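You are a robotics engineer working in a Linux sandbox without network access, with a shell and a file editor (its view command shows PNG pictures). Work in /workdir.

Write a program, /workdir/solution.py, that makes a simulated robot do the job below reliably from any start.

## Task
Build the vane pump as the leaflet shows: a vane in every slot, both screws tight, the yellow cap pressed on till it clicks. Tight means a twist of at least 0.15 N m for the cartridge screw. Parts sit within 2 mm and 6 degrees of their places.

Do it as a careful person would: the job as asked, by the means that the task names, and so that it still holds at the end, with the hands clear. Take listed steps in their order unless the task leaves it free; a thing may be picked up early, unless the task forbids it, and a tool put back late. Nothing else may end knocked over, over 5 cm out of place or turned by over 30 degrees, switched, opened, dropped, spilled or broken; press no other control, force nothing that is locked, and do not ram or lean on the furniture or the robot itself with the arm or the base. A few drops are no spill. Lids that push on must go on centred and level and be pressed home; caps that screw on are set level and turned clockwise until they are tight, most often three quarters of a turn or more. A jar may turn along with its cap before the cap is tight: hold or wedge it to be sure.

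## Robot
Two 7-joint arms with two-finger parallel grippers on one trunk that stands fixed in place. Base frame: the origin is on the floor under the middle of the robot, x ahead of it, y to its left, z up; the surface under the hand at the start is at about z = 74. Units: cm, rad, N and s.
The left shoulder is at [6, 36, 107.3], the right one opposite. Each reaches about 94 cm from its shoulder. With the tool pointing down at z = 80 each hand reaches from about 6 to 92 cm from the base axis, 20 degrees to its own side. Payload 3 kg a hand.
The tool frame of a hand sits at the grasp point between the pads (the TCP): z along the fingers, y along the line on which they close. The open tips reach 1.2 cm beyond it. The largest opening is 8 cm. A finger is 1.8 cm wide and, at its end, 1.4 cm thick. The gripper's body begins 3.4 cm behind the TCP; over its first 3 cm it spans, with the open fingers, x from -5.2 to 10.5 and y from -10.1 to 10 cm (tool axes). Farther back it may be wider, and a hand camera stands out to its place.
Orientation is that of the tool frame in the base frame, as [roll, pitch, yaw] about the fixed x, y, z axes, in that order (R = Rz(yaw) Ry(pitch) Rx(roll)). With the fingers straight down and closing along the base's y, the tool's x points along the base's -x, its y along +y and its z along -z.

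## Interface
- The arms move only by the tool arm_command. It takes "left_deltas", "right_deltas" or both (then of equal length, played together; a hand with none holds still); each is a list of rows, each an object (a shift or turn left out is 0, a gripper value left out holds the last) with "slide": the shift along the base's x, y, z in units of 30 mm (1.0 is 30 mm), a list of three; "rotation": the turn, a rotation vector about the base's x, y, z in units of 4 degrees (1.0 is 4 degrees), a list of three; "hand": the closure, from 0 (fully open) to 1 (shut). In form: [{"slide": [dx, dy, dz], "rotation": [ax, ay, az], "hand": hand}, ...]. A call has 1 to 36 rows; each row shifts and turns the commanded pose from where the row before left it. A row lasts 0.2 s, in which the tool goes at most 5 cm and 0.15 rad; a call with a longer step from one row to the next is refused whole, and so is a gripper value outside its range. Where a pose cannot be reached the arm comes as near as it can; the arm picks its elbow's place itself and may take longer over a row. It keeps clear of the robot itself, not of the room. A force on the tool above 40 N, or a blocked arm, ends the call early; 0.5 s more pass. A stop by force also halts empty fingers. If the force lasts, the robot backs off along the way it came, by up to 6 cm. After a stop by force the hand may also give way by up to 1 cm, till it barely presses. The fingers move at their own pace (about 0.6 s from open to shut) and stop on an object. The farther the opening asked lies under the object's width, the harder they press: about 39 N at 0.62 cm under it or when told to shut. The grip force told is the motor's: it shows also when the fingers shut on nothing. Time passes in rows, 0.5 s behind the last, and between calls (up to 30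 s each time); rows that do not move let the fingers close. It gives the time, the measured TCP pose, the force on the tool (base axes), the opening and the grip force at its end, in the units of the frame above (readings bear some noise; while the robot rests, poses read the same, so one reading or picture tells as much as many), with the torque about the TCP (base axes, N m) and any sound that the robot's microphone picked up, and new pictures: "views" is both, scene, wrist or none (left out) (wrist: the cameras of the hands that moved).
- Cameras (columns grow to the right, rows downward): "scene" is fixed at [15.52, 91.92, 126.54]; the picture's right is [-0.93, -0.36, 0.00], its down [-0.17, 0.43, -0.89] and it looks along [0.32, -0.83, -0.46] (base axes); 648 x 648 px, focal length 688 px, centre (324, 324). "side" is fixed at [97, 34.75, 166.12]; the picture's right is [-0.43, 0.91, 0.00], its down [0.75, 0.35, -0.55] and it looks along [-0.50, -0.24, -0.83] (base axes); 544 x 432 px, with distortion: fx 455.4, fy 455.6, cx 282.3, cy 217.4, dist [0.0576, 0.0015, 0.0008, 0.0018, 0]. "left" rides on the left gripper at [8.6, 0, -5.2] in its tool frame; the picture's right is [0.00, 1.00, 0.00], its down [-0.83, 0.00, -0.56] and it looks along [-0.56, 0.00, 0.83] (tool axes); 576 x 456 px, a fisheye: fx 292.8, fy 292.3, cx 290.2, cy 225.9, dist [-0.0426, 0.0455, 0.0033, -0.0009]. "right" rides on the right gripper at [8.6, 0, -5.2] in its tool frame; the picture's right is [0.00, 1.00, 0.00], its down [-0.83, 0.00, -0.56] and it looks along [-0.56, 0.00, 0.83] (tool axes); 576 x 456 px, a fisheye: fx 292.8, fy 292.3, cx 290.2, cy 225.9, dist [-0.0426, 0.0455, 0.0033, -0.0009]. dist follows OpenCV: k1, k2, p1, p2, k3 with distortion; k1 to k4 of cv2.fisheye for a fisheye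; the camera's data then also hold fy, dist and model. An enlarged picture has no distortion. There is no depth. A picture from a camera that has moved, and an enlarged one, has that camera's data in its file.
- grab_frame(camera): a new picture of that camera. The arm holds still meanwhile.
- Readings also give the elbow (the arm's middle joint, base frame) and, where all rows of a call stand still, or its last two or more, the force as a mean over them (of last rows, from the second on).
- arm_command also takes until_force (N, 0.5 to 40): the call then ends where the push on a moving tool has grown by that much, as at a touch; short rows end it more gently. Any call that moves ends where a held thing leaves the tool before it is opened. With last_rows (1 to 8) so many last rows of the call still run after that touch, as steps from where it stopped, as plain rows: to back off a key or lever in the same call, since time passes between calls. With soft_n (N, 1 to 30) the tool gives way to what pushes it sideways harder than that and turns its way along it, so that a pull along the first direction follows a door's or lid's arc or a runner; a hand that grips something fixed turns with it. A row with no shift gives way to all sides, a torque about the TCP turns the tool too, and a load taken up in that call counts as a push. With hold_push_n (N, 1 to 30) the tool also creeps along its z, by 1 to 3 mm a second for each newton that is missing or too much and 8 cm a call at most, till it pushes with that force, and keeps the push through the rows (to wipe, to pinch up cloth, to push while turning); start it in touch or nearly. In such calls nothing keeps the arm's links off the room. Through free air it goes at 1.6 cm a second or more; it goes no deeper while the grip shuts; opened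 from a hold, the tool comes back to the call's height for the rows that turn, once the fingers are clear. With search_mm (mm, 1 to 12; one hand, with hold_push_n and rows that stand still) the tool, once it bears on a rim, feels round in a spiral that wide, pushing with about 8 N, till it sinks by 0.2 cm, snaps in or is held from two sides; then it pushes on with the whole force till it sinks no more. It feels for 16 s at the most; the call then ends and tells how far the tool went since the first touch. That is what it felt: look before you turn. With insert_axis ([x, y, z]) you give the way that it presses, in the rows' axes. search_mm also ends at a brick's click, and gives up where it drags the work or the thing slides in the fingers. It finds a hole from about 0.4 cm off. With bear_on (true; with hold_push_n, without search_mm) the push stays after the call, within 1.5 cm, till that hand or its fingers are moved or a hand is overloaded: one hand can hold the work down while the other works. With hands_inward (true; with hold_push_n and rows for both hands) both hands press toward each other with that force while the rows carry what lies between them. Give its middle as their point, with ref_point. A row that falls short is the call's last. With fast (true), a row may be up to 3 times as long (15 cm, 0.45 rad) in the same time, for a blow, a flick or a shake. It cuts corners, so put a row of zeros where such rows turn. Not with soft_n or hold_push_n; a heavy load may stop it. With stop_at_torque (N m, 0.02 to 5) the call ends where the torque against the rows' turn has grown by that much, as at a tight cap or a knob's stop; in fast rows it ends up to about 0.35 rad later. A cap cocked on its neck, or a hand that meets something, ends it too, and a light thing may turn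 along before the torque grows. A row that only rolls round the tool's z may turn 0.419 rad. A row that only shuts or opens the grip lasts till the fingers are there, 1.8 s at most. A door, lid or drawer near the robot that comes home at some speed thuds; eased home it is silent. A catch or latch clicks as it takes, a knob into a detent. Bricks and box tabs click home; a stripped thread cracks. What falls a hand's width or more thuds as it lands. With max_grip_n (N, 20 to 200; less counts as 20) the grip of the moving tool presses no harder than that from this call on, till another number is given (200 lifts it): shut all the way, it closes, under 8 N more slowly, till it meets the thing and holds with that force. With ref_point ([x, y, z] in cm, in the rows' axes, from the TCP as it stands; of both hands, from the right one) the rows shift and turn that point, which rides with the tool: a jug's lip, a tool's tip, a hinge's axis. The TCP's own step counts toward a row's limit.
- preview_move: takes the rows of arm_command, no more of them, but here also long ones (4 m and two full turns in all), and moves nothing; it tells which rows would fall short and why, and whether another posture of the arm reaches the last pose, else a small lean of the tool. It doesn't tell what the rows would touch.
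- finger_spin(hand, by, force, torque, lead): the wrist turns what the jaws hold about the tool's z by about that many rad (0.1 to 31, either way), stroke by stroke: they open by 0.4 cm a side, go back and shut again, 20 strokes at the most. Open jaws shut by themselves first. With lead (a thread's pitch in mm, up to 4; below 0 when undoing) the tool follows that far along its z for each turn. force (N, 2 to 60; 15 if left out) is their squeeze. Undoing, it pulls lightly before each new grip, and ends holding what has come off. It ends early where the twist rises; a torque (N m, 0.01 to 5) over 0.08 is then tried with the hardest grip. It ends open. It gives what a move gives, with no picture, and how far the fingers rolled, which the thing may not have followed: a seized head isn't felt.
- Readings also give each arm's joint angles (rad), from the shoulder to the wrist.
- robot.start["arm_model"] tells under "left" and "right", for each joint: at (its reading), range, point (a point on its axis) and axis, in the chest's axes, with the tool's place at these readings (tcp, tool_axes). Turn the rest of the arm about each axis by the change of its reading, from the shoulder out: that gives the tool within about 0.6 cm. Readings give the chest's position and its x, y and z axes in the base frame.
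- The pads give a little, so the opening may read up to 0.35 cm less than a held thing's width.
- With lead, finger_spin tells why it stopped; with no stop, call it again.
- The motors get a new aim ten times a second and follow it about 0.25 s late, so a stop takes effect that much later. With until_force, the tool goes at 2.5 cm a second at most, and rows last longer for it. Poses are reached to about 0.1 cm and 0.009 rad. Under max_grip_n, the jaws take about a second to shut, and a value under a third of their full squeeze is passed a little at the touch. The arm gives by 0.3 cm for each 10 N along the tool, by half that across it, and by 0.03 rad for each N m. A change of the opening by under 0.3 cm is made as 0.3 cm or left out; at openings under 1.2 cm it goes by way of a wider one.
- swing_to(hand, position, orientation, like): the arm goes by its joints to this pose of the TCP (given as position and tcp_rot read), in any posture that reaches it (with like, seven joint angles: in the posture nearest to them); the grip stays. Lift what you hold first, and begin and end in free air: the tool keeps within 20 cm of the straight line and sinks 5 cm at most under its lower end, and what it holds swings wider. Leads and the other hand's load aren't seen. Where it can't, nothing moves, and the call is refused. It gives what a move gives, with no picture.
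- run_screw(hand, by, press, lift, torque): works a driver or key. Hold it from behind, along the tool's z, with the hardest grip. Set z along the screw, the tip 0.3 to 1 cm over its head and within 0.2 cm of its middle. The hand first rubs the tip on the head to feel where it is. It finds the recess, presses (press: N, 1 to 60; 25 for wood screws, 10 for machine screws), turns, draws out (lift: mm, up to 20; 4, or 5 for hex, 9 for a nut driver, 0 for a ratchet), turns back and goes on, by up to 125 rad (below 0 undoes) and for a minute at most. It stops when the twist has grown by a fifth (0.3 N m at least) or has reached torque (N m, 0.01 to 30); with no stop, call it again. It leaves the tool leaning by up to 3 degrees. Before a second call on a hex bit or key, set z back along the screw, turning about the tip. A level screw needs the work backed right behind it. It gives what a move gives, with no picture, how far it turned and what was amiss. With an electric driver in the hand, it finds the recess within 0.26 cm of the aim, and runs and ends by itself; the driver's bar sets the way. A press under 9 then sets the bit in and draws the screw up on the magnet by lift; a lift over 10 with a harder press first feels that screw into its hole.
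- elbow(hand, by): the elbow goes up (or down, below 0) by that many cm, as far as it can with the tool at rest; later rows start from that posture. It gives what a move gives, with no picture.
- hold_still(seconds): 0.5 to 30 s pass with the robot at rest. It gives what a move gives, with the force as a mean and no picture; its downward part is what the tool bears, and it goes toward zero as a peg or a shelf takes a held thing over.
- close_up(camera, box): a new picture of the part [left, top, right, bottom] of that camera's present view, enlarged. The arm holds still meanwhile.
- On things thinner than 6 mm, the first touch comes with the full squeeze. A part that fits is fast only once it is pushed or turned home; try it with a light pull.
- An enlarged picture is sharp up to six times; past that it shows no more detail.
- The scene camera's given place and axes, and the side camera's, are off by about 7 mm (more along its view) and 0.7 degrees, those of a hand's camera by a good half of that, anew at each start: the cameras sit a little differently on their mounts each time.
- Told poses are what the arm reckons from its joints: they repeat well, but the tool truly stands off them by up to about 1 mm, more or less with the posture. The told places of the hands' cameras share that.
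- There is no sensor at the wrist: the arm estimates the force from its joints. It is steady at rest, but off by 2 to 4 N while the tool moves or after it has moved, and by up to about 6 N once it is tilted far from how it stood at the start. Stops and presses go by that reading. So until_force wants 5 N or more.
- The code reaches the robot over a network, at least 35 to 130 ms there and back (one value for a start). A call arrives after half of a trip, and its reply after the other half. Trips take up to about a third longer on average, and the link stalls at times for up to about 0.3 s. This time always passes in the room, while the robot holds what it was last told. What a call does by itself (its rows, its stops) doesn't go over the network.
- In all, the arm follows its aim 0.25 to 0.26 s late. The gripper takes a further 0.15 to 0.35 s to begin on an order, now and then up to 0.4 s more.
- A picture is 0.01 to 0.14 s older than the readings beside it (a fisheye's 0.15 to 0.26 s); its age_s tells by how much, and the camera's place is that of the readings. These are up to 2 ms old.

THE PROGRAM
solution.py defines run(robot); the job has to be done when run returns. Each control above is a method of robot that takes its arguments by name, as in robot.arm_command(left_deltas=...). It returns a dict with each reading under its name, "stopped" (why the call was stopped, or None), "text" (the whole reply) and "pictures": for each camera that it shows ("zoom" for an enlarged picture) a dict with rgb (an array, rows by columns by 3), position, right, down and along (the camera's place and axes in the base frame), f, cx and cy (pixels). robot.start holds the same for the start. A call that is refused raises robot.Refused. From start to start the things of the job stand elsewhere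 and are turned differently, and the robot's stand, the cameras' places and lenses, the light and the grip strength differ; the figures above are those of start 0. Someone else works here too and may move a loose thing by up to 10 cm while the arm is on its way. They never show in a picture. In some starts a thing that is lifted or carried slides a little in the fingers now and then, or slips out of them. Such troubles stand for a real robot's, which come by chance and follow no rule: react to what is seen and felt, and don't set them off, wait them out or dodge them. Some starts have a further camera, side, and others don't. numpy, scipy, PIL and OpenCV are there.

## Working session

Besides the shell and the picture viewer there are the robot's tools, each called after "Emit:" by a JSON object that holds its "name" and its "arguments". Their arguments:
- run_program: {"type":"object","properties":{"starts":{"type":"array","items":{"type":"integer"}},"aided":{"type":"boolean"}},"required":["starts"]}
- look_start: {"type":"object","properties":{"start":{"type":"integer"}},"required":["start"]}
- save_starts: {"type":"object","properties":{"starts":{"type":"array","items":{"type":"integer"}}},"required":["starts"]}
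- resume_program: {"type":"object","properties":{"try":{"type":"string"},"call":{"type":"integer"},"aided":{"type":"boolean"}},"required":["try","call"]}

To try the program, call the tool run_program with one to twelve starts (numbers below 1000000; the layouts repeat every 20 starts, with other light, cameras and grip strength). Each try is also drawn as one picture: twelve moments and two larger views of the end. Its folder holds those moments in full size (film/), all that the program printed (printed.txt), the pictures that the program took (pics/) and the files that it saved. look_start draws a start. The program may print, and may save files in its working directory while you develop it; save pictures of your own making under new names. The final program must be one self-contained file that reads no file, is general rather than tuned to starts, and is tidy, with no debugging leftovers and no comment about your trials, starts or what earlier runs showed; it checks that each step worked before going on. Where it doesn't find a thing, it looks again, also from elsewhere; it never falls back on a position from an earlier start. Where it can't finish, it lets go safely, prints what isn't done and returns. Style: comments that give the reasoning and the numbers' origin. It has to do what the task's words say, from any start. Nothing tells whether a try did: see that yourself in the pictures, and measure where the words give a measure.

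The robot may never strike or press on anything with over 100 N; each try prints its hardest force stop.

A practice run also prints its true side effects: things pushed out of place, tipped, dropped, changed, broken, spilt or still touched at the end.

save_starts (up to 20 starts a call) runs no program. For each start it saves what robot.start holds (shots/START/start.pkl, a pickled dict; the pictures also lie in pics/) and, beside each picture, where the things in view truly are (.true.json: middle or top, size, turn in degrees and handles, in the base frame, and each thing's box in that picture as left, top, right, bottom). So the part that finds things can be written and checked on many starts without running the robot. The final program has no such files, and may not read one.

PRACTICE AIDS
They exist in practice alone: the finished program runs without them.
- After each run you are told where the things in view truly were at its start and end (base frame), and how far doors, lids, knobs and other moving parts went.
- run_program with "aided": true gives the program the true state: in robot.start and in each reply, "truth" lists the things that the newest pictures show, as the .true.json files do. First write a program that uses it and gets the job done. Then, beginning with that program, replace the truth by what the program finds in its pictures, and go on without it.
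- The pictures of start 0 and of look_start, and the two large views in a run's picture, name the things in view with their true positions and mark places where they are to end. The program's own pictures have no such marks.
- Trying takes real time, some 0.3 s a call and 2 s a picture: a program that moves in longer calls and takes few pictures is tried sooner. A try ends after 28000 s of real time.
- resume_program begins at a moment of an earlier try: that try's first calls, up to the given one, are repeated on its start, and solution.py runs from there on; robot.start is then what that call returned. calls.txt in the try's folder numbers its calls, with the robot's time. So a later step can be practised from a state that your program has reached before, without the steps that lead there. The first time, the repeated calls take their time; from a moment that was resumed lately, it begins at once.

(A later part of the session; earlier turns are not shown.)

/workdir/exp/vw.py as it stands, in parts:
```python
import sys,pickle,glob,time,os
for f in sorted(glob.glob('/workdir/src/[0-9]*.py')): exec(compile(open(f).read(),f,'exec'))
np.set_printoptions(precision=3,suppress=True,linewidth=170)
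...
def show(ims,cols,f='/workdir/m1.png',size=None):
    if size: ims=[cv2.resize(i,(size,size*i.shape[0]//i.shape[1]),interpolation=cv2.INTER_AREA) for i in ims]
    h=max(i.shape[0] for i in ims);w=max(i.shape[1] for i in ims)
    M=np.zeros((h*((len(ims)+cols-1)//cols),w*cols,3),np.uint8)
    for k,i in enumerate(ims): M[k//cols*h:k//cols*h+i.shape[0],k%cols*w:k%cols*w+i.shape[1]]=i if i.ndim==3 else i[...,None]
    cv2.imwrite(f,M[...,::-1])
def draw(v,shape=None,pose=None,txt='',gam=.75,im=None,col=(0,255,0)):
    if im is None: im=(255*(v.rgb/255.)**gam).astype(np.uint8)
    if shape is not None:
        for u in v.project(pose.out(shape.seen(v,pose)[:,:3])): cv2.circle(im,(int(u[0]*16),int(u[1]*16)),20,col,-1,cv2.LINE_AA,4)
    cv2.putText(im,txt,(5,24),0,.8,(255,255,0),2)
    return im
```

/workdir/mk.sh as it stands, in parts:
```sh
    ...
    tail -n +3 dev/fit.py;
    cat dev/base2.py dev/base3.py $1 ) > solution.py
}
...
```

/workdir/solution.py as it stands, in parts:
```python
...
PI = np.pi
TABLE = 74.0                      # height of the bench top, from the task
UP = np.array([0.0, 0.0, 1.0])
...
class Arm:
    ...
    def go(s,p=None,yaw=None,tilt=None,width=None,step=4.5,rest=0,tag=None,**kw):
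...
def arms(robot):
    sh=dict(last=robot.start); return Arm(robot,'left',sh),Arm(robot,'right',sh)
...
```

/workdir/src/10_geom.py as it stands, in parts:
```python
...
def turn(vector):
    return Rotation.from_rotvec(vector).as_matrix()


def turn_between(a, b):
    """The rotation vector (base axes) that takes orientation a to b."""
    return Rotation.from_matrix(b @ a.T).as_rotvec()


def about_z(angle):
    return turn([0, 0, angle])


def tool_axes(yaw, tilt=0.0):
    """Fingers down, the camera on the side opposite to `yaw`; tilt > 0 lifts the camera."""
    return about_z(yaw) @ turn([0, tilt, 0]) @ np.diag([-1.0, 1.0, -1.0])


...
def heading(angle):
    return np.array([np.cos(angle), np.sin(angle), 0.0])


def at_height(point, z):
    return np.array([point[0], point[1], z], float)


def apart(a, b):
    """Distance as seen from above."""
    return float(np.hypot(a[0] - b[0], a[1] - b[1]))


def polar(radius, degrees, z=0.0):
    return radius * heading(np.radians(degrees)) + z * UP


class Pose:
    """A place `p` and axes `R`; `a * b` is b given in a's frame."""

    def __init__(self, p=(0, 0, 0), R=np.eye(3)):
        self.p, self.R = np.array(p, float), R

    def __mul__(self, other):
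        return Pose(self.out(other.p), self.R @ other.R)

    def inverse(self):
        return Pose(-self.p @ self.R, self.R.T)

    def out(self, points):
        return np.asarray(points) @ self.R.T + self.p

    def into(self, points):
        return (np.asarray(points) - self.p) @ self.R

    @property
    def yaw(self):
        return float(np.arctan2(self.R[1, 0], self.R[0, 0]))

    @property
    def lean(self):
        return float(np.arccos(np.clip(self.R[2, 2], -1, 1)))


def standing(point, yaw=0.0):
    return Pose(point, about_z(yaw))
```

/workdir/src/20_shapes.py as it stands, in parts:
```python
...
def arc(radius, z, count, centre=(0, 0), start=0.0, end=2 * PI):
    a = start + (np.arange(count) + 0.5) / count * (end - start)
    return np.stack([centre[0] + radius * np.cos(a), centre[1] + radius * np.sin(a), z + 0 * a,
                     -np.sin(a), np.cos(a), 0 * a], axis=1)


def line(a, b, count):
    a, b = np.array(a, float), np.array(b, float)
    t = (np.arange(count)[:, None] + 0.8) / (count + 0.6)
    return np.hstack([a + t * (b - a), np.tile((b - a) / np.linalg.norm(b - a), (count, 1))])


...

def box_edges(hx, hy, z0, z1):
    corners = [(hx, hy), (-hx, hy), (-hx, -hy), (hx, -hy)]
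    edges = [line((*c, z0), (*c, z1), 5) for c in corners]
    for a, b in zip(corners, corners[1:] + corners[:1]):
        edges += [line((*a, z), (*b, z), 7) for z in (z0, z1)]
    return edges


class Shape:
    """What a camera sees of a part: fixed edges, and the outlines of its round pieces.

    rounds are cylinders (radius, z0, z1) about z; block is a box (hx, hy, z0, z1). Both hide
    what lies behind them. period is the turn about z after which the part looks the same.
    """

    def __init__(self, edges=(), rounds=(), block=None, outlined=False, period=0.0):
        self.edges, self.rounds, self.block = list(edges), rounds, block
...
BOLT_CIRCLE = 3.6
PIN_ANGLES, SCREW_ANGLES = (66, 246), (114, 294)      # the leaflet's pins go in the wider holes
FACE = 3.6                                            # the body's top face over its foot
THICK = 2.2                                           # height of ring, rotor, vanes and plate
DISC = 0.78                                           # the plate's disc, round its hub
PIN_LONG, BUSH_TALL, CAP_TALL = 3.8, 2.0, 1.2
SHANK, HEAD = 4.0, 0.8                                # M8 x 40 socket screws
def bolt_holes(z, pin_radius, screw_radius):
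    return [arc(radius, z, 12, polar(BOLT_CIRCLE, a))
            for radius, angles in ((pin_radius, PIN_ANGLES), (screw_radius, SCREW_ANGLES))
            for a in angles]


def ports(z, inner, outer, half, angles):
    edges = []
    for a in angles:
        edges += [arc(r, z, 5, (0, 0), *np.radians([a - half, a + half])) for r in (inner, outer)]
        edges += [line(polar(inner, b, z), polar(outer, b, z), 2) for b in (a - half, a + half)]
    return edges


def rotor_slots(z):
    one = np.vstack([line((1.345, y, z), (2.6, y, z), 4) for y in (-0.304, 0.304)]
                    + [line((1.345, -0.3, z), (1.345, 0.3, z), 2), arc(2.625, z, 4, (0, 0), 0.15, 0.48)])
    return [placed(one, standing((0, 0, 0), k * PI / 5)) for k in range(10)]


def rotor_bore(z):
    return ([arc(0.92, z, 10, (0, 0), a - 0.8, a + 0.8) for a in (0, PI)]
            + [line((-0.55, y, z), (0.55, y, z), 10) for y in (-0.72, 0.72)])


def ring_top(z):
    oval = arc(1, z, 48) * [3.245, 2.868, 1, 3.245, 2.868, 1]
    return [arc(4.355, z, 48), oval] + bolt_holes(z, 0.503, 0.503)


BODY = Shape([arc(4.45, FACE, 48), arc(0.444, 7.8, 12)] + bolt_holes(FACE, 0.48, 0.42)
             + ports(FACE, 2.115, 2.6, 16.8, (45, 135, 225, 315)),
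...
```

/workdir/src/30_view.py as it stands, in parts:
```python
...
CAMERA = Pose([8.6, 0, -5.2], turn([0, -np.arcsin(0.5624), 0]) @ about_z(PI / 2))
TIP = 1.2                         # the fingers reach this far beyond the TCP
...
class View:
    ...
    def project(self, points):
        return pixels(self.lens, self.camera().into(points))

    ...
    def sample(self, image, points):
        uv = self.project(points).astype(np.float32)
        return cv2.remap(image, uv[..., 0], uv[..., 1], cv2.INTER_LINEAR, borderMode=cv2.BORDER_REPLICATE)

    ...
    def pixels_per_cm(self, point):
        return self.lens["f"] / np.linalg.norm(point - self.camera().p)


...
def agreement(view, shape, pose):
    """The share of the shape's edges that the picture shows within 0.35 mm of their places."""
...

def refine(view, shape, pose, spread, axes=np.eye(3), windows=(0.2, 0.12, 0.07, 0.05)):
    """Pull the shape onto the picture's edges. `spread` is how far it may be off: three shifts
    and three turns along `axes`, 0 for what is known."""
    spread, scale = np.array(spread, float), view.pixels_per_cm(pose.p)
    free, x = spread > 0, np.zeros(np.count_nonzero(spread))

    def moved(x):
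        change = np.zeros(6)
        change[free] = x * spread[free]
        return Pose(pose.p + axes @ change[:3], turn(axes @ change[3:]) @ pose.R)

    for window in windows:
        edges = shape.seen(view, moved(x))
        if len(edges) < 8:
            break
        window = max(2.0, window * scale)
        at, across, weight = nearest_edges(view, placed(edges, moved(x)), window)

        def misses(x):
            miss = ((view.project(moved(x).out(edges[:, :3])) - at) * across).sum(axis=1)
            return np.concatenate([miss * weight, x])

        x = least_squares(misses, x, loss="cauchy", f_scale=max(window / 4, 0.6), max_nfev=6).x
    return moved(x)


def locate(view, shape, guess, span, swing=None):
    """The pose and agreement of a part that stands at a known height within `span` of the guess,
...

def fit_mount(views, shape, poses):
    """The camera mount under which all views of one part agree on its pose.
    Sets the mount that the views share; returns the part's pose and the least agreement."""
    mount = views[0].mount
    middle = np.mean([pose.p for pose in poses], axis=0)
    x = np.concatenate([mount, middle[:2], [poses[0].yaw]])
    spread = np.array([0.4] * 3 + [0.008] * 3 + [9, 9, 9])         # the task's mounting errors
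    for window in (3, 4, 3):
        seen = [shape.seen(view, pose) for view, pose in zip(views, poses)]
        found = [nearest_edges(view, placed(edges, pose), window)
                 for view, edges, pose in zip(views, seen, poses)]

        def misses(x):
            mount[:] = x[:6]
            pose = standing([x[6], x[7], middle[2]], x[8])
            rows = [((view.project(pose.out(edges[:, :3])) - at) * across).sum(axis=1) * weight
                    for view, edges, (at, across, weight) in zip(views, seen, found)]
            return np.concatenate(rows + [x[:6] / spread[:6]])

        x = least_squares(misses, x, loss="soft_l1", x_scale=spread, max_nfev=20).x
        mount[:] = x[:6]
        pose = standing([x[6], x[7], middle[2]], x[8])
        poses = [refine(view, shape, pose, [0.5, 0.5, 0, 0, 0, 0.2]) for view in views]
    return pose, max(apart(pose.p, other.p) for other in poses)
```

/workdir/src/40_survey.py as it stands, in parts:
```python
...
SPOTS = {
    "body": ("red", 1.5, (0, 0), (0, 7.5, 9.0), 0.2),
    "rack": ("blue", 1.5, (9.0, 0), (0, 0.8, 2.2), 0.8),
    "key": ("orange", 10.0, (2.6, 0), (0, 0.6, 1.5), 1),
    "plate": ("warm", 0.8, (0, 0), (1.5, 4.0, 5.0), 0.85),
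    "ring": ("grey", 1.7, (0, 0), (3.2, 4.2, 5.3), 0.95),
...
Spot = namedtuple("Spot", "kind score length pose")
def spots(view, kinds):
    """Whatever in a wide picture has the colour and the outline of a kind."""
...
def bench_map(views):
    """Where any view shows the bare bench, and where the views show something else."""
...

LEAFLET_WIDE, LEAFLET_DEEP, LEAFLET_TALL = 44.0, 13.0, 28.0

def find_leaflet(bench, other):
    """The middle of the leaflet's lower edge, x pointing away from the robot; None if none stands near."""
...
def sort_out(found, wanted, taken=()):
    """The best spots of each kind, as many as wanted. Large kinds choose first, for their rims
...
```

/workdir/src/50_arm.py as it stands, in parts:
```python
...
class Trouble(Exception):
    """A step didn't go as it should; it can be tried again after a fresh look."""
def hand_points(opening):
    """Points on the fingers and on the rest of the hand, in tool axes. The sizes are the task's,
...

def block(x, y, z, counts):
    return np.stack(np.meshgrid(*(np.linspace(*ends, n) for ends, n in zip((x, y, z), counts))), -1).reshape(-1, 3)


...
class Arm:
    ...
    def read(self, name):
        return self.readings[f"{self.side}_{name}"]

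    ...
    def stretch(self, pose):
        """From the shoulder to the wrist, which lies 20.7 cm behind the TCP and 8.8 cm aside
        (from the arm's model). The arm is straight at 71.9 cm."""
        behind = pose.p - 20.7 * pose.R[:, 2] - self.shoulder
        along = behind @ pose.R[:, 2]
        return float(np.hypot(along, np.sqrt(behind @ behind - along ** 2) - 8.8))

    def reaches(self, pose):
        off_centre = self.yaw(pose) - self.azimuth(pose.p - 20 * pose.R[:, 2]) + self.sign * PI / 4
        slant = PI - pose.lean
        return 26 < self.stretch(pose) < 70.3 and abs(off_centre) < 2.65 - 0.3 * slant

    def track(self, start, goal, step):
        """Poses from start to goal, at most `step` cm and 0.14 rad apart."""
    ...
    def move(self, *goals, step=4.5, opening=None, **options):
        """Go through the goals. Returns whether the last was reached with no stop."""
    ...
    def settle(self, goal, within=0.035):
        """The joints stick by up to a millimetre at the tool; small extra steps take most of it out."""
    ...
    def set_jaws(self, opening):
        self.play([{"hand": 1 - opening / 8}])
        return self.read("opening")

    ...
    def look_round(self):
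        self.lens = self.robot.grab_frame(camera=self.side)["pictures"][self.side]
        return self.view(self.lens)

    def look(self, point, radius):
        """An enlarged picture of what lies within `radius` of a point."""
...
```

```bash
cd /workdir
python3 - <<'E'
f='src/40_survey.py'; s=open(f).read()
s=s.replace("44.0, 13.0, 28.0","42.6, 14.6, 26.7")
open(f,'w').write(s)
f='src/10_geom.py'; s=open(f).read()
s=s.replace('''    @property
    def yaw(self):''','''    def raised(self, height):
        return Pose(self.p + height * UP, self.R)

    @property
    def yaw(self):''')
open(f,'w').write(s)
f='src/20_shapes.py'; s=open(f).read()
i=s.index('BODY = Shape(')
s=s[:i]+'''def rectangle(hx, hy, z, counts):
    return ([line((-hx, y, z), (hx, y, z), counts[0]) for y in (-hy, hy)]
            + [line((x, -hy, z), (x, hy, z), counts[1]) for x in (-hx, hx)])


SHAFT = [(0.87, FACE, 5.7), (0.5, 5.7, 7.8)]          # with two flats up to 5.7, then round
SHAFT_TOP = arc(0.444, 7.8, 12)
BODY = Shape([arc(4.45, FACE, 48), SHAFT_TOP] + bolt_holes(FACE, 0.48, 0.42)
             + ports(FACE, 2.115, 2.6, 16.8, (45, 135, 225, 315)), SHAFT, period=PI)
RING = Shape(ring_top(THICK), period=PI)
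ROTOR = Shape(rotor_slots(THICK) + rotor_bore(THICK), period=PI)
PLATE = Shape([arc(4.39, DISC, 48), arc(1.72, THICK, 24), arc(1.013, THICK, 20)]
              + bolt_holes(DISC, 0.479, 0.479), [(1.75, DISC, THICK)], period=PI)
BUSH = Shape([arc(1.27, BUSH_TALL, 32), arc(0.635, BUSH_TALL, 20), arc(0.87, 0, 24)],
             [(0.88, 0, BUSH_TALL - 0.25), (1.3, BUSH_TALL - 0.25, BUSH_TALL)], outlined=True)
CAP = Shape([arc(2.13, CAP_TALL, 40), arc(2.2, 0, 40)], [(2.2, 0, CAP_TALL - 0.07)], outlined=True)
PIN = Shape([arc(0.28, PIN_LONG, 12), arc(0.4, PIN_LONG - 0.12, 12), arc(0.4, 0.12, 12), arc(0.28, 0, 12)],
            [(0.4, 0.12, PIN_LONG - 0.12)], outlined=True)
PIN_IN_HOLE = Shape([arc(0.28, PIN_LONG, 16), arc(0.4, PIN_LONG - 0.12, 16)],
                    [(0.4, 1.9, PIN_LONG - 0.12)], outlined=True)
VANE_TOP = rectangle(0.56, 0.15, THICK, (8, 6)) + rectangle(0.6, 0.2, THICK - 0.05, (8, 6))
VANE_IN_RACK = Shape(VANE_TOP, block=(0.6, 0.2, 0, THICK - 0.05), period=PI)
VANE = Shape(VANE_TOP + rectangle(0.6, 0.2, 0.05, (8, 8))
             + [line((x, y, 0), (x, y, THICK), 8) for x in (-0.57, 0.57) for y in (-0.2, 0.2)],
             block=(0.56, 0.2, 0.05, THICK - 0.05), period=PI)
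SCREW = Shape([arc(0.62, SHANK + HEAD, 20), arc(0.65, SHANK, 20), arc(0.25, 0, 10)],
              [(0.38, 0.3, SHANK), (0.65, SHANK, SHANK + HEAD)], outlined=True, period=2 * PI)

# The pump as it looks from above at its stages, in the body's frame.
PUMP_WITH_RING = Shape(ring_top(FACE + THICK) + [SHAFT_TOP], SHAFT, period=PI)
PUMP_WITH_ROTOR = Shape(rotor_slots(FACE + THICK) + [SHAFT_TOP], SHAFT, period=PI)
PUMP_WITH_PLATE = Shape([arc(4.39, FACE + THICK + DISC, 48), arc(1.72, FACE + 2 * THICK, 24)]
                        + bolt_holes(FACE + THICK + DISC, 0.479, 0.479),
                        [(1.75, FACE + THICK + DISC, FACE + 2 * THICK)], period=PI)
'''
i=s.index('def box_edges'); j=s.index('class Shape')
s=s[:i]+s[j:]
open(f,'w').write(s)
f='src/30_view.py'; s=open(f).read()
s=s.replace('''def fit_mount(''','''def locate_held(view, shape, guess):
    """The pose and agreement of a part between the fingers. It can only have slid along the pads
    and swung about the line on which they close; of equal fits the nearer to the guess wins."""
    edges = view.tool.into(guess.out(shape.seen(view, guess)[:, :3]))
    along = shape.seen(view, guess)[:, 3:] @ guess.R.T @ view.tool.R
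    step = 0.06 * view.pixels_per_cm(guess.p)
    gx, gy = cv2.Scharr(view.tone, -1, 1, 0) / 32, cv2.Scharr(view.tone, -1, 0, 1) / 32
    field = np.dstack([(gy * gy - gx * gx).sum(axis=2), (-2 * gx * gy).sum(axis=2)])
    field = cv2.GaussianBlur(field / ((gx * gx + gy * gy).sum(axis=2) + 0.03)[..., None], (0, 0), step / 2)
    shifts = block((-1, 1), (0, 0), (-0.6, 1.2), (26, 1, 24))
    found = []
    for swing in np.arange(-0.3, 0.31, 0.025):
        R = turn([0, swing, 0])
        points = view.tool.out(edges @ R.T + shifts[:, None])
        ahead = view.project(points + 0.01 * along @ R.T @ view.tool.R.T) - view.project(points)
        doubled = 2 * np.arctan2(ahead[..., 1], ahead[..., 0])
        seen = view.sample(field, points)
        score = (seen[..., 0] * np.cos(doubled) + seen[..., 1] * np.sin(doubled)).mean(axis=1)
        found.append((score.max(), view.tool * Pose(shifts[score.argmax()], R) * view.tool.inverse() * guess))
    starts = [guess] + [pose for _, pose in sorted(found, key=lambda item: -item[0])[:3]]
    poses = [refine(view, shape, pose, [0.1, 0.05, 0.1, 0.01, 0.03, 0.01], view.tool.R, (0.1, 0.06, 0.04))
             for pose in starts]
    merits = [agreement(view, shape, pose) for pose in poses]
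    best = int(np.argmax(np.array(merits) + [0.06, 0, 0, 0]))
    return poses[best], merits[best]


def fit_mount(''')
s=s.replace("windows=(0.2, 0.12, 0.07, 0.05)","windows=(0.14, 0.08, 0.04)")
open(f,'w').write(s)
f='src/50_arm.py'; s=open(f).read()
blk=s[s.index('def block('):s.index('HAND = ')]
s=s.replace(blk,''); open(f,'w').write(s)
open('src/10_geom.py','a').write('\n\n'+blk.rstrip()+'\n')
E
cat > src/60_parts.py <<'E'


# ---------------------------------------------------------------- the parts and how to hold them

# shape:  its edges when it stands free
# posts:  (radius, top) of the upright cylinders that enclose it
# grips:  (distance from its axis, angle in degrees) of the places to grip; None: anywhere round it
# tips:   how high over its foot the finger tips are then
# width:  what the jaws read on it
# room:   how much wider they open to take it
Kind = namedtuple("Kind", "shape posts grips tips width room")
KINDS = {
    "pin": Kind(PIN, [(0.4, PIN_LONG)], None, 2.3, 0.7, 1.4),
    # The ring is wider than the jaws open: one finger goes into its bore, where the wall is thinnest.
    "ring": Kind(RING, [(4.4, THICK)], [(3.77, 0), (3.77, 180)], 1.1, 1.25, 1.1),
    # Rotor, vane and bush are held by their top only, as the fingers can't follow them in.
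    "rotor": Kind(ROTOR, [(2.7, THICK)], [(0, a) for a in range(0, 180, 18)], 1.25, 5.35, 1.2),
    "vane": Kind(VANE, [(0.6, THICK)], [(0, 90)], 1.4, 0.35, 1.2),
    "plate": Kind(PLATE, [(4.4, DISC), (2.1, 1.2), (1.75, THICK)], None, 1.35, 3.45, 1.3),
    "bush": Kind(BUSH, [(1.3, BUSH_TALL)], None, 1.3, 2.55, 1.1),
    "screw": Kind(SCREW, [(0.65, SHANK + HEAD)], None, SHANK + 0.2, 1.25, 1.1),
    "cap": Kind(CAP, [(2.2, CAP_TALL)], None, 0.25, 4.3, 1.2),
}
ROUND_ABOUT = np.radians(np.arange(0, 360, 20))

# A lying screw rests on the rim of its head and on its tip, which slopes it by 4 degrees.
LYING = {"screw": Pose([-2.6, 0, 0.37], turn([0, PI / 2 - 0.068, 0]))}
LYING_GRIP = {"screw": SHANK + HEAD / 2}

Grip = namedtuple("Grip", "tool width cost")


def tool_at(tips, yaw, tilt):
    """The tool's pose with the finger tips' lowest corner as low as `tips`, and their middle over it."""
    R = tool_axes(yaw, tilt)
    return Pose(tips - TIP * R[:, 2] + 0.9 * abs(np.sin(tilt)) * UP, R)


class Part:
    def __init__(self, name, pose, home=None):
        self.name, self.kind, self.pose = name, KINDS[name], pose
        self.home = home              # its place in a rack
        self.exact = home is not None

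    @property
    def lying(self):
        return self.pose.lean > 0.8

    @property
    def shape(self):
        in_rack = self.home is not None and not self.lying
        return {"pin": PIN_IN_HOLE, "vane": VANE_IN_RACK}[self.name] if in_rack else self.kind.shape

    def middle(self):
        return self.pose.out(self.kind.posts[-1][1] / 2 * UP)

    def size(self):
        return max(np.hypot(radius, top / 2) for radius, top in self.kind.posts)

    def outline(self):
        """Points on its surface, in its own frame."""
        return np.vstack([arc(radius, z, 12)[:, :3] for radius, top in self.kind.posts for z in (0, top)])

    def posts(self):
        if not self.lying:
            return [(*self.pose.p[:2], radius, self.pose.p[2] + top) for radius, top in self.kind.posts]
        radius, long = self.kind.posts[0]
        return [(*self.pose.out(z * UP)[:2], radius, TABLE + 2 * radius) for z in np.linspace(0.3, long - 0.3, 6)]

    def grips(self):
        """The ways to take it. A tilt gets past obstacles and farther out. What lies is taken at 45
        degrees if it is to be stood up: then the hand leans as much the other way, no more."""
        kind = self.kind
        if self.lying:
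            point = at_height(self.pose.out(LYING_GRIP[self.name] * UP), TABLE + 0.1)
            yaw = np.arctan2(self.pose.R[1, 2], self.pose.R[0, 2])
            ways = [(yaw, 0.0), (yaw + PI, 0.0), (yaw, 0.3), (yaw + PI, 0.3), (yaw, 0.75)]
            return [Grip(tool_at(point - 0.9 * np.sin(tilt) * np.cos(tilt) * heading(way), way, tilt),
                         kind.width, tilt) for way, tilt in ways]
        grips = []
        for radius, degrees in kind.grips or [(0, a) for a in range(0, 180, 20)]:
            point = self.pose.out(polar(radius, degrees, kind.tips))
            for quarter in (-PI / 2, PI / 2):
                yaw = self.pose.yaw + np.radians(degrees) + quarter
                grips += [Grip(tool_at(point, yaw, tilt), kind.width, 12 * abs(tilt)) for tilt in (0, 0.3, -0.2)]
        return grips


def clearance(posts, points):
    """How far the points are from the bench and from every post (x, y, radius, top)."""
    low, high = points.min(axis=0), points.max(axis=0)
    near = posts[(posts[:, :2] + posts[:, 2:3] > low[:2] - 3).all(axis=1)
                 & (posts[:, :2] - posts[:, 2:3] < high[:2] + 3).all(axis=1) & (posts[:, 3] > low[2] - 3)]
    beside = np.hypot(points[:, :1] - near[:, 0], points[:, 1:2] - near[:, 1]) - near[:, 2]
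    return min(np.maximum(beside, points[:, 2:] - near[:, 3]).min(initial=3), low[2] - TABLE)


def room_for(posts, tool, opening):
    """What is left round the hand beyond a margin of 0.5 mm at the fingers and 5 mm elsewhere."""
    fingers, hand = hand_points(opening)
    return min(clearance(posts, tool.out(fingers)) - 0.05, (clearance(posts, tool.out(hand)) - 0.5) / 2)
E
cat > src/70_bench.py <<'E'


# ---------------------------------------------------------------- the bench and the two arms over it

HIGH = TABLE + 39                 # over everything on the bench, the leaflet too
VANE_PLACES = [(x, 0, 0.5) for x in 4.2 * np.arange(-2, 3)]          # feet, in a rack's frame
PIN_PLACES = [(x, 0, 0.6) for x in 4.4 * np.arange(-1.5, 2)]
GOOD = 0.6                        # agreement of a true fit: 0.7 to 1; of a false one under 0.5


class Bench:
    """What stands where, and moves that keep clear of it."""

    def __init__(self, robot):
        self.readings = dict(robot.start)
        self.arms = [Arm(robot, self.readings, side) for side in ("left", "right")]
        self.wanted = {"body": 1, "rack": 3, "key": 1, "plate": 1, "ring": 1, "rotor": 1, "cap": 1,
                       "bush": 1, "screw": 2}
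        self.pump, self.fitted = None, []         # the body's pose; (name, pose in its frame) of what is on it
        self.parts, self.fixtures, self.racks = [], [], []
        self.bare, self.views = None, []

    # -------- obstacles

    def posts(self, without=None):
        posts = list(self.fixtures)
        if self.pump is not None:
            body = [(0, 4.5, FACE)] + [(0, radius, top) for radius, _, top in SHAFT]
            flange = [(0, 4.9, 1.5)] + [(side * x, radius, 1.5) for side in (-1, 1)
                                        for x, radius in ((2.2, 3.9), (4.2, 2.8), (6.1, 1.8))]
            posts += [(*self.pump.out([x, 0, 0])[:2], radius, TABLE + top) for x, radius, top in body + flange]
            for name, seat in self.fitted:
                posts += Part(name, self.pump * seat).posts()
        for part in self.parts:
            posts += part.posts() if part is not without else []
        return np.array(posts).reshape(-1, 4)

    def note_fixtures(self, found, leaflet):
        """Racks, key and leaflet as posts, a little larger than they are."""
        posts = []
        for spot in found:
            if spot.kind == "rack":
                # The pins' rack is the short one (16.4 cm; the vanes' are 19), and wider and taller.
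                half, radius, top = (7.0, 1.5, 2.4) if spot.length < 18.6 else (8.6, 1.1, 1.7)
                rows = [(x, radius, top) for x in np.linspace(-half, half, 19)]
                rows += [(side * (half + 1.4), 1.0, 0.7) for side in (-1, 1)]
            elif spot.kind == "key":
                rows = [(x, 1.3, 10.9) for x in np.linspace(-2.8, 2.8, 5)] + [(0, 2.6, 3.5)]
            else:
                continue
            posts += [(*spot.pose.out([x, 0, 0])[:2], radius, TABLE + top) for x, radius, top in rows]
        if leaflet is not None:
            board = block((1, LEAFLET_DEEP), (-LEAFLET_WIDE / 2 + 0.5, LEAFLET_WIDE / 2 - 0.5), (0, 0), (10, 22, 1))
            posts += [(*leaflet.out(p)[:2], 1.4, TABLE + min(p[0] / LEAFLET_DEEP, 1) * LEAFLET_TALL + 0.5)
                      for p in board]
        self.fixtures = posts

    # -------- moving

    def park(self, arm):
        goal = Pose([24, 56 * arm.sign, HIGH - 2], tool_axes(0.6 * arm.sign))
        if np.linalg.norm(arm.aim.p - goal.p) > 2:
            arm.move(Pose(at_height(arm.aim.p, HIGH - 2), arm.aim.R), goal)

    def travel(self, arm, goal, load=(), opening=None):
        """Go to the goal on the lowest level on which the hand and its load clear everything by 2 cm."""
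        self.park(self.arms[arm.sign > 0])
        posts = self.posts()
        points = np.vstack([*hand_points(max(arm.read("opening"), opening or 0)), np.reshape(load, (-1, 3))])
        for z in np.append(np.arange(max(arm.aim.p[2], goal.p[2]), HIGH, 2.5), HIGH):
            ends = [Pose(at_height(pose.p, z), pose.R) for pose in (arm.aim, goal)]
            if all(clearance(posts, pose.out(points)) > 2 for pose in arm.track(*ends, 2.0)):
                break
        if not arm.move(*ends, goal, opening=opening):
            raise Trouble(f"the {arm.side} arm didn't get where it was sent")

    # -------- looking

    def survey(self):
        """Wide pictures of the whole bench, and a second round from other places if a thing is missing."""
        self.views = []
        for arm in self.arms:
            arm.move(Pose(at_height(arm.aim.p, HIGH), arm.aim.R))
        for places in (((48, 44, 0.3), (64, 44, 0.1), (64, 14, 0.1), (48, 14, 0.3)),
                       ((38, 56, 0.3), (60, 58, 0.1), (70, 28, 0.1), (56, 0, 0.2), (38, 26, 0.3))):
            for arm in self.arms:
                self.park(self.arms[arm.sign > 0])
                for x, y, tilt in places:
                    arm.move(Pose([x, y * arm.sign, HIGH], tool_axes(0, tilt)))
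                    self.views.append(arm.look_round())
            if self.take_stock():
                break

    def take_stock(self):
        """Bring the list of loose things up to date from the survey. Returns whether all were found."""
        found = sort_out([spot for view in self.views for spot in spots(view, SPOTS)], self.wanted)
        self.bare, other = bench_map(self.views)
        self.note_fixtures(found, find_leaflet(self.bare, other))
        self.racks = sorted((spot for spot in found if spot.kind == "rack"), key=lambda spot: spot.length)
        self.parts = [part for part in self.parts if part.home is not None]
        for spot in found:
            if spot.kind == "body" and (self.pump is None or apart(self.pump.p, spot.pose.p) > 2):
                self.pump = spot.pose
            elif spot.kind in KINDS:
                self.parts.append(Part(spot.kind, spot.pose * LYING.get(spot.kind, Pose())))
        return len(found) == sum(self.wanted.values())

    def look_down(self, arm, point, radius, height=17.0):
        """An enlarged picture from nearly straight above, from any side that the arm can take."""
        posts, azimuth = self.posts(), arm.azimuth(point)
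        for lift in (0, 6, 12):
            for tilt, back in ((0.3, 0), (0, 0), (0, 8), (0, 16)):
                for yaw in azimuth + np.array([0, 0.7, -0.7, 1.4, -1.4]):
                    R = tool_axes(yaw, tilt)
                    eye = point + (height + lift) * UP - (1 + back + 10 * (0.3 - tilt)) * heading(yaw)
                    pose = Pose(eye - R @ CAMERA.p, R)
                    if arm.reaches(pose) and room_for(posts, pose, 8) > 1:
                        self.travel(arm, pose)
                        return arm.look(point, radius)
        raise Trouble("no place to look from")

    def nearer_arm(self, point):
        return min(self.arms, key=lambda arm: apart(arm.shoulder, point))

    def calibrate(self, arm):
        """Measure the camera's mount: a known part has to come out in one place, seen from all sides,
        from far and from near. The body serves best; an arm that is far from it takes plate or ring."""
        targets = [(BODY, self.pump, FACE, 0)]
        targets += [(part.shape, part.pose, THICK, 10) for part in self.parts if part.name in ("plate", "ring")]
        shape, pose, top, _ = min(targets, key=lambda t: max(apart(arm.shoulder, t[1].p), 60) + t[3])
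        pose, merit = locate(self.look_down(arm, pose.out(top * UP), 8), shape, pose, 3)
        views, poses, posts = [], [], self.posts()
        point, azimuth = pose.out(top * UP), arm.azimuth(pose.p)
        for yaw, height, aside in ((0, 16, (4, 6, 0)), (1.5, 8, (0, 0, 0)), (0, 5.5, (0, 0, 0)),
                                   (-1.5, 8, (0, 0, 0)), (-2.4, 15, (2, -6, 0)), (-3.0, 7, (0, 0, 0))):
            yaw = azimuth + yaw * arm.sign
            tools = [Pose(point + (height + lift) * UP + about_z(yaw) @ aside - shy * heading(azimuth), tool_axes(yaw))
                     for shy in (0, 3, 6) for lift in (0, 3, 6)]
            tool = next((t for t in tools if arm.reaches(t) and room_for(posts, t, 8) > 0.5), None)
            if tool is not None and merit > 0.3:
                self.travel(arm, tool)
                views.append(arm.look(point, 6))
                seen, merit = locate(views[-1], shape, pose, 1.5, 0.05)
                poses.append(seen)
        if merit <= 0.3 or len(views) < 4:
            raise Trouble("the part to measure the camera on wasn't seen")
        pose, scatter = fit_mount(views, shape, poses)
        if scatter > 0.15:
            arm.mount[:] = 0
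            raise Trouble("the part to measure the camera on has moved")
        if shape is BODY:
            self.pump = pose
E
cat > src/80_job.py <<'E'


# ---------------------------------------------------------------- the job

# pump:   how the pump looks when the part is put in
# entry:  how high over its seat the part first meets something that fits it closely
# free:   the highest it may be let go, to drop the rest of the way in its guide
Step = namedtuple("Step", "pump entry free")
STEPS = {
    "pin": Step(BODY, 1.1, 0.0),
    "ring": Step(BODY, 2.7, 0.0),
    "rotor": Step(PUMP_WITH_RING, 2.2, 1.6),
    "vane": Step(PUMP_WITH_ROTOR, THICK, 1.5),
    "plate": Step(PUMP_WITH_RING, 0.5, 0.0),
    "bush": Step(PUMP_WITH_PLATE, 1.75, 1.0),
    "screw": Step(PUMP_WITH_PLATE, 3.0, 1.2),
    "cap": Step(PUMP_WITH_PLATE, 1.0, 0.0),
}
TOUCH = 8                         # N; the arm's force reading is off by up to 4 N in a move

Plan = namedtuple("Plan", "arm grip held goal")


class Job(Bench):

    # -------- choosing

    def lowest(self, posts, tool, opening, limit):
        """The least lift, up to `limit`, at which the hand is clear of everything; else None."""
        return next((lift for lift in np.arange(0, limit + 0.01, 0.1)
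                     if room_for(posts, tool.raised(lift), opening) > 0), None)

    def plan(self, part, goals, free=0.0):
        """The easiest way for one arm to take the part and bring it to one of the goals; or None."""
        posts, options = self.posts(without=part), []

        def effort(arm, tool):
            if not (arm.reaches(tool) and arm.reaches(tool.raised(9)) and tool.lean > PI - 0.9):
                return np.inf
            return 0.3 * abs(arm.yaw(tool) - arm.azimuth(tool.p)) + 0.15 * max(arm.stretch(tool) - 58, 0)

        def tightness(tool, opening):
            room = room_for(posts, tool, opening)
            return np.inf if room < 0 else 4 * max(0.6 - room, 0)

        for grip in part.grips():
            held = grip.tool.inverse() * part.pose
            for arm in self.arms:
                cost = grip.cost + effort(arm, grip.tool)
                if cost < np.inf:
                    cost += tightness(grip.tool, grip.width + part.kind.room)
                if cost < np.inf:
                    options += [(cost + effort(arm, goal * held.inverse()), Plan(arm, grip, held, goal))
                                for goal in goals]
        best = (np.inf, None)
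        for cost, plan in sorted(options, key=lambda option: option[0]):
            if cost >= best[0]:
                break
            cost += tightness((plan.goal * plan.held.inverse()).raised(free), let_go_at(plan.grip.width))
            if cost < best[0]:
                best = (cost, plan)
        return best[1]

    # -------- taking

    def inspect(self, part):
        """A close look at a part that only the survey has shown: where exactly, and turned how?"""
        arm = self.nearer_arm(part.pose.p)
        view = self.look_down(arm, part.middle(), part.size() + 2)
        part.pose, merit = locate_part(view, part, 2.0)
        if merit < GOOD:
            raise Trouble(f"the {part.name} isn't where it was seen")
        part.exact = True

    def take(self, part, plan):
        """Grip the part and lift it. Returns its pose in the tool's frame."""
        arm, kind = plan.arm, part.kind
        self.travel(arm, plan.grip.tool.raised(6.5), opening=plan.grip.width + kind.room)
        part.pose, merit = locate_part(arm.look(part.middle(), part.size() + 1), part, 0.8, 0.1)
        if merit < GOOD:
            raise Trouble(f"the {part.name} isn't where it was seen")
        tool = part.pose * plan.held.inverse()
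        arm.move(tool.raised(3.5))
        if not arm.move(tool, step=0.5, until_force=TOUCH):
            arm.move(arm.aim.raised(7))
            raise Trouble(f"the fingers met something at the {part.name}")
        arm.settle(tool, 0.06)
        held = arm.pose().inverse() * part.pose
        width = arm.set_jaws(0)
        if abs(width - plan.grip.width) > 0.25:
            arm.set_jaws(plan.grip.width + kind.room)
            arm.move(arm.aim.raised(7))
            raise Trouble(f"the jaws read {width} cm on the {part.name}")
        self.parts.remove(part)
        held.p[1] = plan.held.p[1]                # shutting has pushed it to the middle
        arm.move(arm.aim.raised(3), step=1.0)
        return held

    def check_hold(self, arm, part, held):
        """How the part sits in the fingers now, for it may have slid."""
        if arm.read("opening") < 0.1:
            raise Trouble(f"the {part.name} slipped out")
        part.pose = arm.pose() * held
        pose, merit = locate_held(arm.look(part.middle(), part.size() + 1.2), part.kind.shape, part.pose)
        return arm.pose().inverse() * pose if merit > GOOD else held

    # -------- putting in

    def find_pump(self, arm, shape):
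        top = self.pump.out(np.median(shape.edges[0][:, 2]) * UP)
        pose, merit = locate(arm.look(top, 4.2 if shape is PUMP_WITH_ROTOR else 5.6), shape, self.pump, 1.0, 0.1)
        if merit < GOOD:
            raise Trouble("the pump isn't where it was")
        self.pump = pose

    def insert(self, part, plan, held, seat):
        """Lower the part into its seat (given in the pump's frame) and let it go."""
        arm, step = plan.arm, STEPS[part.name]
        opening = let_go_at(plan.grip.width)
        for attempt in range(4):
            tool = self.pump * seat * held.inverse()
            # Held back from the pump, a wide part doesn't hide it.
            back = -tool.R[:, 0] * [1, 1, 0] * (5 if part.size() > 2 else 1)
            over = Pose(tool.p + back, tool.R).raised(TABLE + 10.5 - (self.pump * seat).p[2])
            self.travel(arm, over if arm.reaches(over) else Pose(over.p - back, over.R), held.out(part.outline()))
            self.find_pump(arm, step.pump)
            held = self.check_hold(arm, part, held)
            tool = self.pump * seat * held.inverse()
            lift = self.lowest(self.posts(), tool, opening, step.free + 0.4) or 0.0
            arm.move(Pose(at_height(tool.p, over.p[2]), tool.R))
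            if arm.move(tool.raised(step.entry + 0.4), step=0.5, until_force=TOUCH):
                arm.settle(tool.raised(step.entry + 0.4))
                arm.move(tool.raised(lift - 0.15 * (lift == 0)), step=0.25, until_force=TOUCH)
                if arm.pose().p[2] < tool.p[2] + lift + 0.25:
                    arm.set_jaws(opening)
                    arm.move(arm.aim.raised(6), step=1.5)
                    return
            arm.move(arm.aim.raised(4), step=1.0)
        raise Trouble(f"the {part.name} doesn't go in")

    def fit(self, name, seat):
        part = min((p for p in self.parts if p.name == name), key=lambda p: apart(p.pose.p, self.pump.p))
        if not part.exact:
            self.inspect(part)
        turns = ROUND_ABOUT if part.kind.shape.period in (0, 2 * PI) else (0, PI)
        plan = self.plan(part, [self.pump * seat * standing((0, 0, 0), yaw) for yaw in turns], STEPS[name].free)
        turned = self.pump.inverse() * plan.goal
        held = self.take(part, plan)
        self.insert(part, plan, held, turned)
        self.fitted.append((name, seat))
        if name in self.wanted:
            self.wanted[name] -= 1
        plan.arm.look(self.pump.out(6 * UP), 6)

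    def find_racked(self):
        """The vanes stand in every place of their two racks; of the pins' four holes two are empty."""
        for rack in self.racks[1:]:
            self.parts += [Part("vane", rack.pose * Pose(p), rack.pose * Pose(p)) for p in VANE_PLACES]
        rack, found = self.racks[0].pose, []
        view = self.look_down(self.nearer_arm(rack.p), rack.out(3 * UP), 9, 20)
        for place in PIN_PLACES:
            found.append(locate(view, PIN_IN_HOLE, rack * Pose(place), 0.9))
        for pose, _ in sorted(found, key=lambda item: -item[1])[:2]:
            self.parts.append(Part("pin", pose, pose))

    def prepare(self):
        self.survey()
        for arm in self.arms[::-1]:
            self.calibrate(arm)
        self.take_stock()
        self.find_racked()

    def steps(self):
        steps = [(self.prepare,)]
        steps += [(self.fit, "pin", standing(polar(BOLT_CIRCLE, a, FACE - 1.1))) for a in PIN_ANGLES]
        steps += [(self.fit, name, standing(FACE * UP)) for name in ("ring", "rotor")]
        steps += [(self.fit, "vane", standing(polar(2.1, a, FACE), np.radians(a))) for a in range(0, 360, 36)]
        steps += [(self.fit, "plate", standing((FACE + THICK) * UP))]
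        return steps


def let_go_at(width):
    """Jaws open by at least 3 mm, and go to openings under 1.2 cm by way of wider ones."""
    return max(width + 0.55, 1.25)


def locate_part(view, part, span, swing=None):
    if not part.lying:
        return locate(view, part.shape, part.pose, span, swing)
    return locate(view, part.shape, part.pose, span, swing)
E
cat > exp/dev.py <<'E'


# ======== development hooks
import pickle, time, base64, traceback, zlib
np.set_printoptions(precision=2,suppress=True,linewidth=200)
LOG=[]; NC=[0]; T0=time.time()
def out(*a): print(f'[{NC[0]}]',*a,file=open('out.txt','a'))
class Spy:
    def __init__(s,r): s._r=r; s.start=r.start; s.Refused=r.Refused
    def __getattr__(s,n):
        f=getattr(s._r,n)
        def g(**k):
            NC[0]+=1; r=f(**k)
            if 'truth' in r: TRUTH[:]=r['truth']['things'] if isinstance(r['truth'],dict) else r['truth']
            return r
        return g
TRUTH=[]
def fp(p): return f"{p.p} y{np.degrees(p.yaw):.1f} l{np.degrees(p.lean):.1f}"
def hook(owner,name,after):
    f=owner[name] if isinstance(owner,dict) else getattr(owner,name)
    def g(*a,**k):
        r=f(*a,**k); after(r,*a,**k); return r
    owner.__setitem__(name,g) if isinstance(owner,dict) else setattr(owner,name,g)
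def _call(r,a,control,**k):
    p=a.pose(); rows=k.get(a.side+'_deltas',[])
    opt={x:y for x,y in k.items() if not x.endswith('_deltas')}
    ex=[x for x in r['text'].split('\n') if not x.startswith(('left','right','chest','time_s','stopped in'))]
    out(f"   {a.side[0]} {control[:4]} n{len(rows)} {opt or ''} t={r['time_s']} p={p.p} e={p.p-a.aim.p} r={np.round(1000*turn_between(a.aim.R,p.R)).astype(int)} F={a.read('ft_force')} Tz={a.read('ft_torque')[2]} o={a.read('opening')} g={a.read('gripper_force')}"+(f" STOP {r['stopped'][:150]}" if r['stopped'] else '')+(f" >>{ex}" if ex else ''))
def _view(v,a,pic):
    v.n=NC[0]; LOG.append(dict(n=NC[0],tag='',h=a.side,pose=(v.tool.p,v.tool.R),pic={k:x for k,x in pic.items() if k!='rgb'},open=v.opening,mount=a.mount.copy(),fits=[]))
    v.log=LOG[-1]
def sname(sh): return next((k for k,x in globals().items() if x is sh),'?')
def _loc(r,v,sh,g,*a,**k):
    v.log['fits'].append((sname(sh),(g.p,g.R),(r[0].p,r[0].R),r[1])); out(f" locate#{v.n} {sname(sh)} {fp(r[0])} d={r[0].p-g.p} q={r[1]:.2f}")
def _held(r,v,sh,g):
    v.log['fits'].append((sname(sh),(g.p,g.R),(r[0].p,r[0].R),r[1])); out(f" held#{v.n} {sname(sh)} d={(r[0].p-g.p)@v.tool.R} r={np.degrees(turn_between(g.R,r[0].R)@v.tool.R)} q={r[1]:.2f}")
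hook(Arm,'call',_call); hook(Arm,'view',_view); hook(globals(),'locate',_loc); hook(globals(),'locate_held',_held)
hook(globals(),'fit_mount',lambda r,vs,*a: out(' mount',np.round(vs[0].mount[:3],2),np.round(1000*vs[0].mount[3:]),fp(r[0]),round(r[1],3)))
hook(globals(),'sort_out',lambda r,*a: out(' stock',' '.join(f"{s.kind}({s.pose.p[0]:.1f},{s.pose.p[1]:.1f}){s.score:.2f}" for s in r)))
hook(globals(),'find_leaflet',lambda r,*a: out(' leaflet',r and fp(r)))
hook(Job,'plan',lambda r,j,part,*a,**k: out(' plan',part.name,r and f"{r.arm.side} pick yaw {r.arm.yaw(r.grip.tool):.2f} tilt {PI-r.grip.tool.lean:.2f} put yaw {r.arm.yaw(r.goal*r.held.inverse()):.2f} tilt {PI-(r.goal*r.held.inverse()).lean:.2f}"))
_ti=Trouble.__init__
def _t(s,*a): _ti(s,*a); out('TROUBLE',*a)
Trouble.__init__=_t
def pk(x):
    if isinstance(x,Pose): return ('Pose',x.p,x.R)
    if isinstance(x,Part): return ('Part',{k:pk(v) for k,v in x.__dict__.items() if k!='kind'})
    if isinstance(x,Spot): return ('Spot',[pk(v) for v in x])
    if isinstance(x,(list,tuple)): return ('L' if isinstance(x,list) else 'T',[pk(v) for v in x])
    return ('V',x)
def up(x):
    if x[0]=='Pose': return Pose(x[1],x[2])
    if x[0]=='Part':
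        p=Part.__new__(Part); p.__dict__.update({k:up(v) for k,v in x[1].items()}); p.kind=KINDS[p.name]; return p
    if x[0]=='Spot': return Spot(*[up(v) for v in x[1]])
    if x[0] in'LT': return (list if x[0]=='L' else tuple)(up(v) for v in x[1])
    return x[1]
STATES={}
def snap(job,i):
    d={k:pk(v) for k,v in job.__dict__.items() if k not in('readings','arms','views')}
    STATES[i]=pickle.dumps(dict(call=NC[0],i=i,job=d,readings={k:v for k,v in job.readings.items() if k not in('pictures','truth')},arms=[(a.mount.copy(),a.aim.p,a.aim.R,a.lens and {**a.lens,'rgb':a.lens['rgb'].shape}) for a in job.arms]))
def restore(robot,blob):
    S=pickle.loads(zlib.decompress(base64.b64decode(blob))); robot.start={**S['readings'],**{k:v for k,v in robot.start.items() if k.startswith(('left_','right_'))}}
    job=Job(robot); job.__dict__.update({k:up(v) for k,v in S['job'].items()}); NC[0]=S['call']
    for a,(m,p,R,l) in zip(job.arms,S['arms']): a.mount[:]=m; a.aim=Pose(p,R); a.lens=l and {**l,'rgb':np.zeros(l['rgb'],np.uint8)}
    return job,S['i']
def run(robot):
    robot=Spy(robot)
    job,first=restore(robot,RESUME) if RESUME else (Job(robot),0)
    try:
        if EXPERIMENT: return EXPERIMENT(job)
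        for i,st in list(enumerate(job.steps()))[first:LAST]:
            snap(job,i); out(f'=== step {i}',st[0].__name__,st[1] if len(st)>1 else '',f"sim {job.readings['time_s']} real {time.time()-T0:.0f}")
            job.persist(*st) if hasattr(job,'persist') else st[0](*st[1:])
        snap(job,i+1)
        out('=== END',f"sim {job.readings['time_s']} real {time.time()-T0:.0f}")
        if LAST is None and hasattr(job,'finish'): job.finish()
    except Exception:
        out('CRASH',traceback.format_exc()[-900:]); print('FAILED',traceback.format_exc()[-200:])
    finally:
        pickle.dump(LOG,open('log.pkl','wb')); pickle.dump({k:zlib.compress(v) for k,v in STATES.items()},open('states.pkl','wb'))
RESUME=None; EXPERIMENT=None; LAST=None
E
cat > mk.py <<'E'
#!/usr/bin/env python3
"mk.py [-r RUN STEP] [-e exp/file.py] [-l LAST] | --final : builds solution.py"
import sys,glob,pickle,base64,zlib
a=sys.argv[1:]; s=''.join(open(f).read() for f in sorted(glob.glob('/workdir/src/[0-9]*.py')))
if '--final' not in a:
    s+=open('/workdir/exp/dev.py').read()
    if '-r' in a:
        i=a.index('-r'); b=pickle.load(open(f'/workdir/runs/{a[i+1]}/states.pkl','rb'))[int(a[i+2])]
        s+=f'RESUME={base64.b64encode(b)!r}\n'; print('resume try',a[i+1],'call',pickle.loads(zlib.decompress(b))['call'])
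    if '-l' in a: s+=f"LAST={a[a.index('-l')+1]}\n"
    if '-e' in a: s+=open(a[a.index('-e')+1]).read()
compile(s,'solution.py','exec'); open('/workdir/solution.py','w').write(s)
E
cat >> exp/vw.py <<'E'
def load(run):
    L=pickle.load(open(f'/workdir/runs/{run}/log.pkl','rb'))
    for e in L:
        if 'rgb' not in e['pic']:
            e['file']=(glob.glob(f"/workdir/runs/{run}/pics/{e['n']:03d}_*.png") or [None])[0]
    return L
_V=V
def V(e,m=None):
    if 'rgb' not in e['pic']: e=dict(e,pic=dict(e['pic'],rgb=cv2.imread(e['file'])[...,::-1].copy()))
    return _V(e,m)
E
cat > see.py <<'E'
#!/usr/bin/env python3
"see.py RUN COLS SIZE n1 n2 a-b ... : logged pictures with their fits -> m1.png (red guess with -g)"
exec(open('/workdir/exp/vw.py').read())
a=[x for x in sys.argv[1:] if x not in('-g','-n')]; L=load(a[0]); N=[]
for x in a[3:]: N+=range(int(x.split('-')[0]),int(x.split('-')[-1])+1)
ims=[]
for e in L:
    if e['n'] in N:
        v=V(e); im=draw(v,txt=str(e['n'])+' '+' '.join(f'{f[3]:.2f}' for f in e['fits']))
        for sh,g,p,q in e['fits'] if '-n' not in sys.argv else ():
            if sh in globals():
                if '-g' in sys.argv: draw(v,globals()[sh],Pose(*g),im=im,col=(255,0,0))
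                draw(v,globals()[sh],Pose(*p),im=im)
        ims.append(im)
show(ims,int(a[1]),size=int(a[2]))
E
chmod +x mk.py see.py; ./mk.py -l 8
```

```text
(no output)
```

Emit:
{"name": "run_program", "arguments": {"starts": [3]}}

```text
start 3: the program ran to its end; ended at 33 s after 22 calls; force stops 0; side effects: none; picture: runs/012_start3/film.png
truly, at the start (base frame, cm): vane pump body middle [38.1, 1.6, 77.9], turned -20.0 degrees; locating pin middle [32.0, -18.4, 76.5], turned -90.0 degrees; locating pin middle [32.0, -22.8, 76.5], turned -90.0 degrees; cam ring middle [58.5, -33.7, 75.1], turned -153.0 degrees; slotted rotor middle [54.0, 15.0, 75.1], turned -4.0 degrees; vane middle [33.0, 17.6, 75.6], turned -90.0 degrees; vane middle [33.0, 21.8, 75.6], turned -90.0 degrees; vane middle [33.0, 26.0, 75.6], turned -90.0 degrees; vane middle [33.0, 30.2, 75.6], turned -90.0 degrees; vane middle [33.0, 34.4, 75.6], turned -90.0 degrees; vane middle [42.0, 17.6, 75.6], turned -90.0 degrees; vane middle [42.0, 21.8, 75.6], turned -90.0 degrees; vane middle [42.0, 26.0, 75.6], turned -90.0 degrees; vane middle [42.0, 30.2, 75.6], turned -90.0 degrees; vane middle [42.0, 34.4, 75.6], turned -90.0 degrees; pressure plate middle [56.1, -15.6, 75.1], turned -110.0 degrees
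truly, at the end (base frame, cm): vane pump body middle [38.1, 1.6, 77.9], turned -20.0 degrees; locating pin middle [32.0, -18.4, 76.5], turned -90.0 degrees; locating pin middle [32.0, -22.8, 76.5], turned -90.0 degrees; cam ring middle [58.5, -33.7, 75.1], turned -153.0 degrees; slotted rotor middle [54.0, 15.0, 75.1], turned -4.0 degrees; vane middle [33.0, 17.6, 75.6], turned -90.0 degrees; vane middle [33.0, 21.8, 75.6], turned -90.0 degrees; vane middle [33.0, 26.0, 75.6], turned -90.0 degrees; vane middle [33.0, 30.2, 75.6], turned -90.0 degrees; vane middle [33.0, 34.4, 75.6], turned -90.0 degrees; vane middle [42.0, 17.6, 75.6], turned -90.0 degrees; vane middle [42.0, 21.8, 75.6], turned -90.0 degrees; vane middle [42.0, 26.0, 75.6], turned -90.0 degrees; vane middle [42.0, 30.2, 75.6], turned -90.0 degrees; vane middle [42.0, 34.4, 75.6], turned -90.0 degrees; pressure plate middle [56.1, -15.6, 75.1], turned -110.0 degrees
FAILED  ~~~~~~~~~~~~~~^^^^^
  File "solution.py", line 1000, in calibrate
    raise Trouble("the part to measure the camera on wasn't seen")
<run_path>.Trouble: the part to measure the camera on wasn't seen
```

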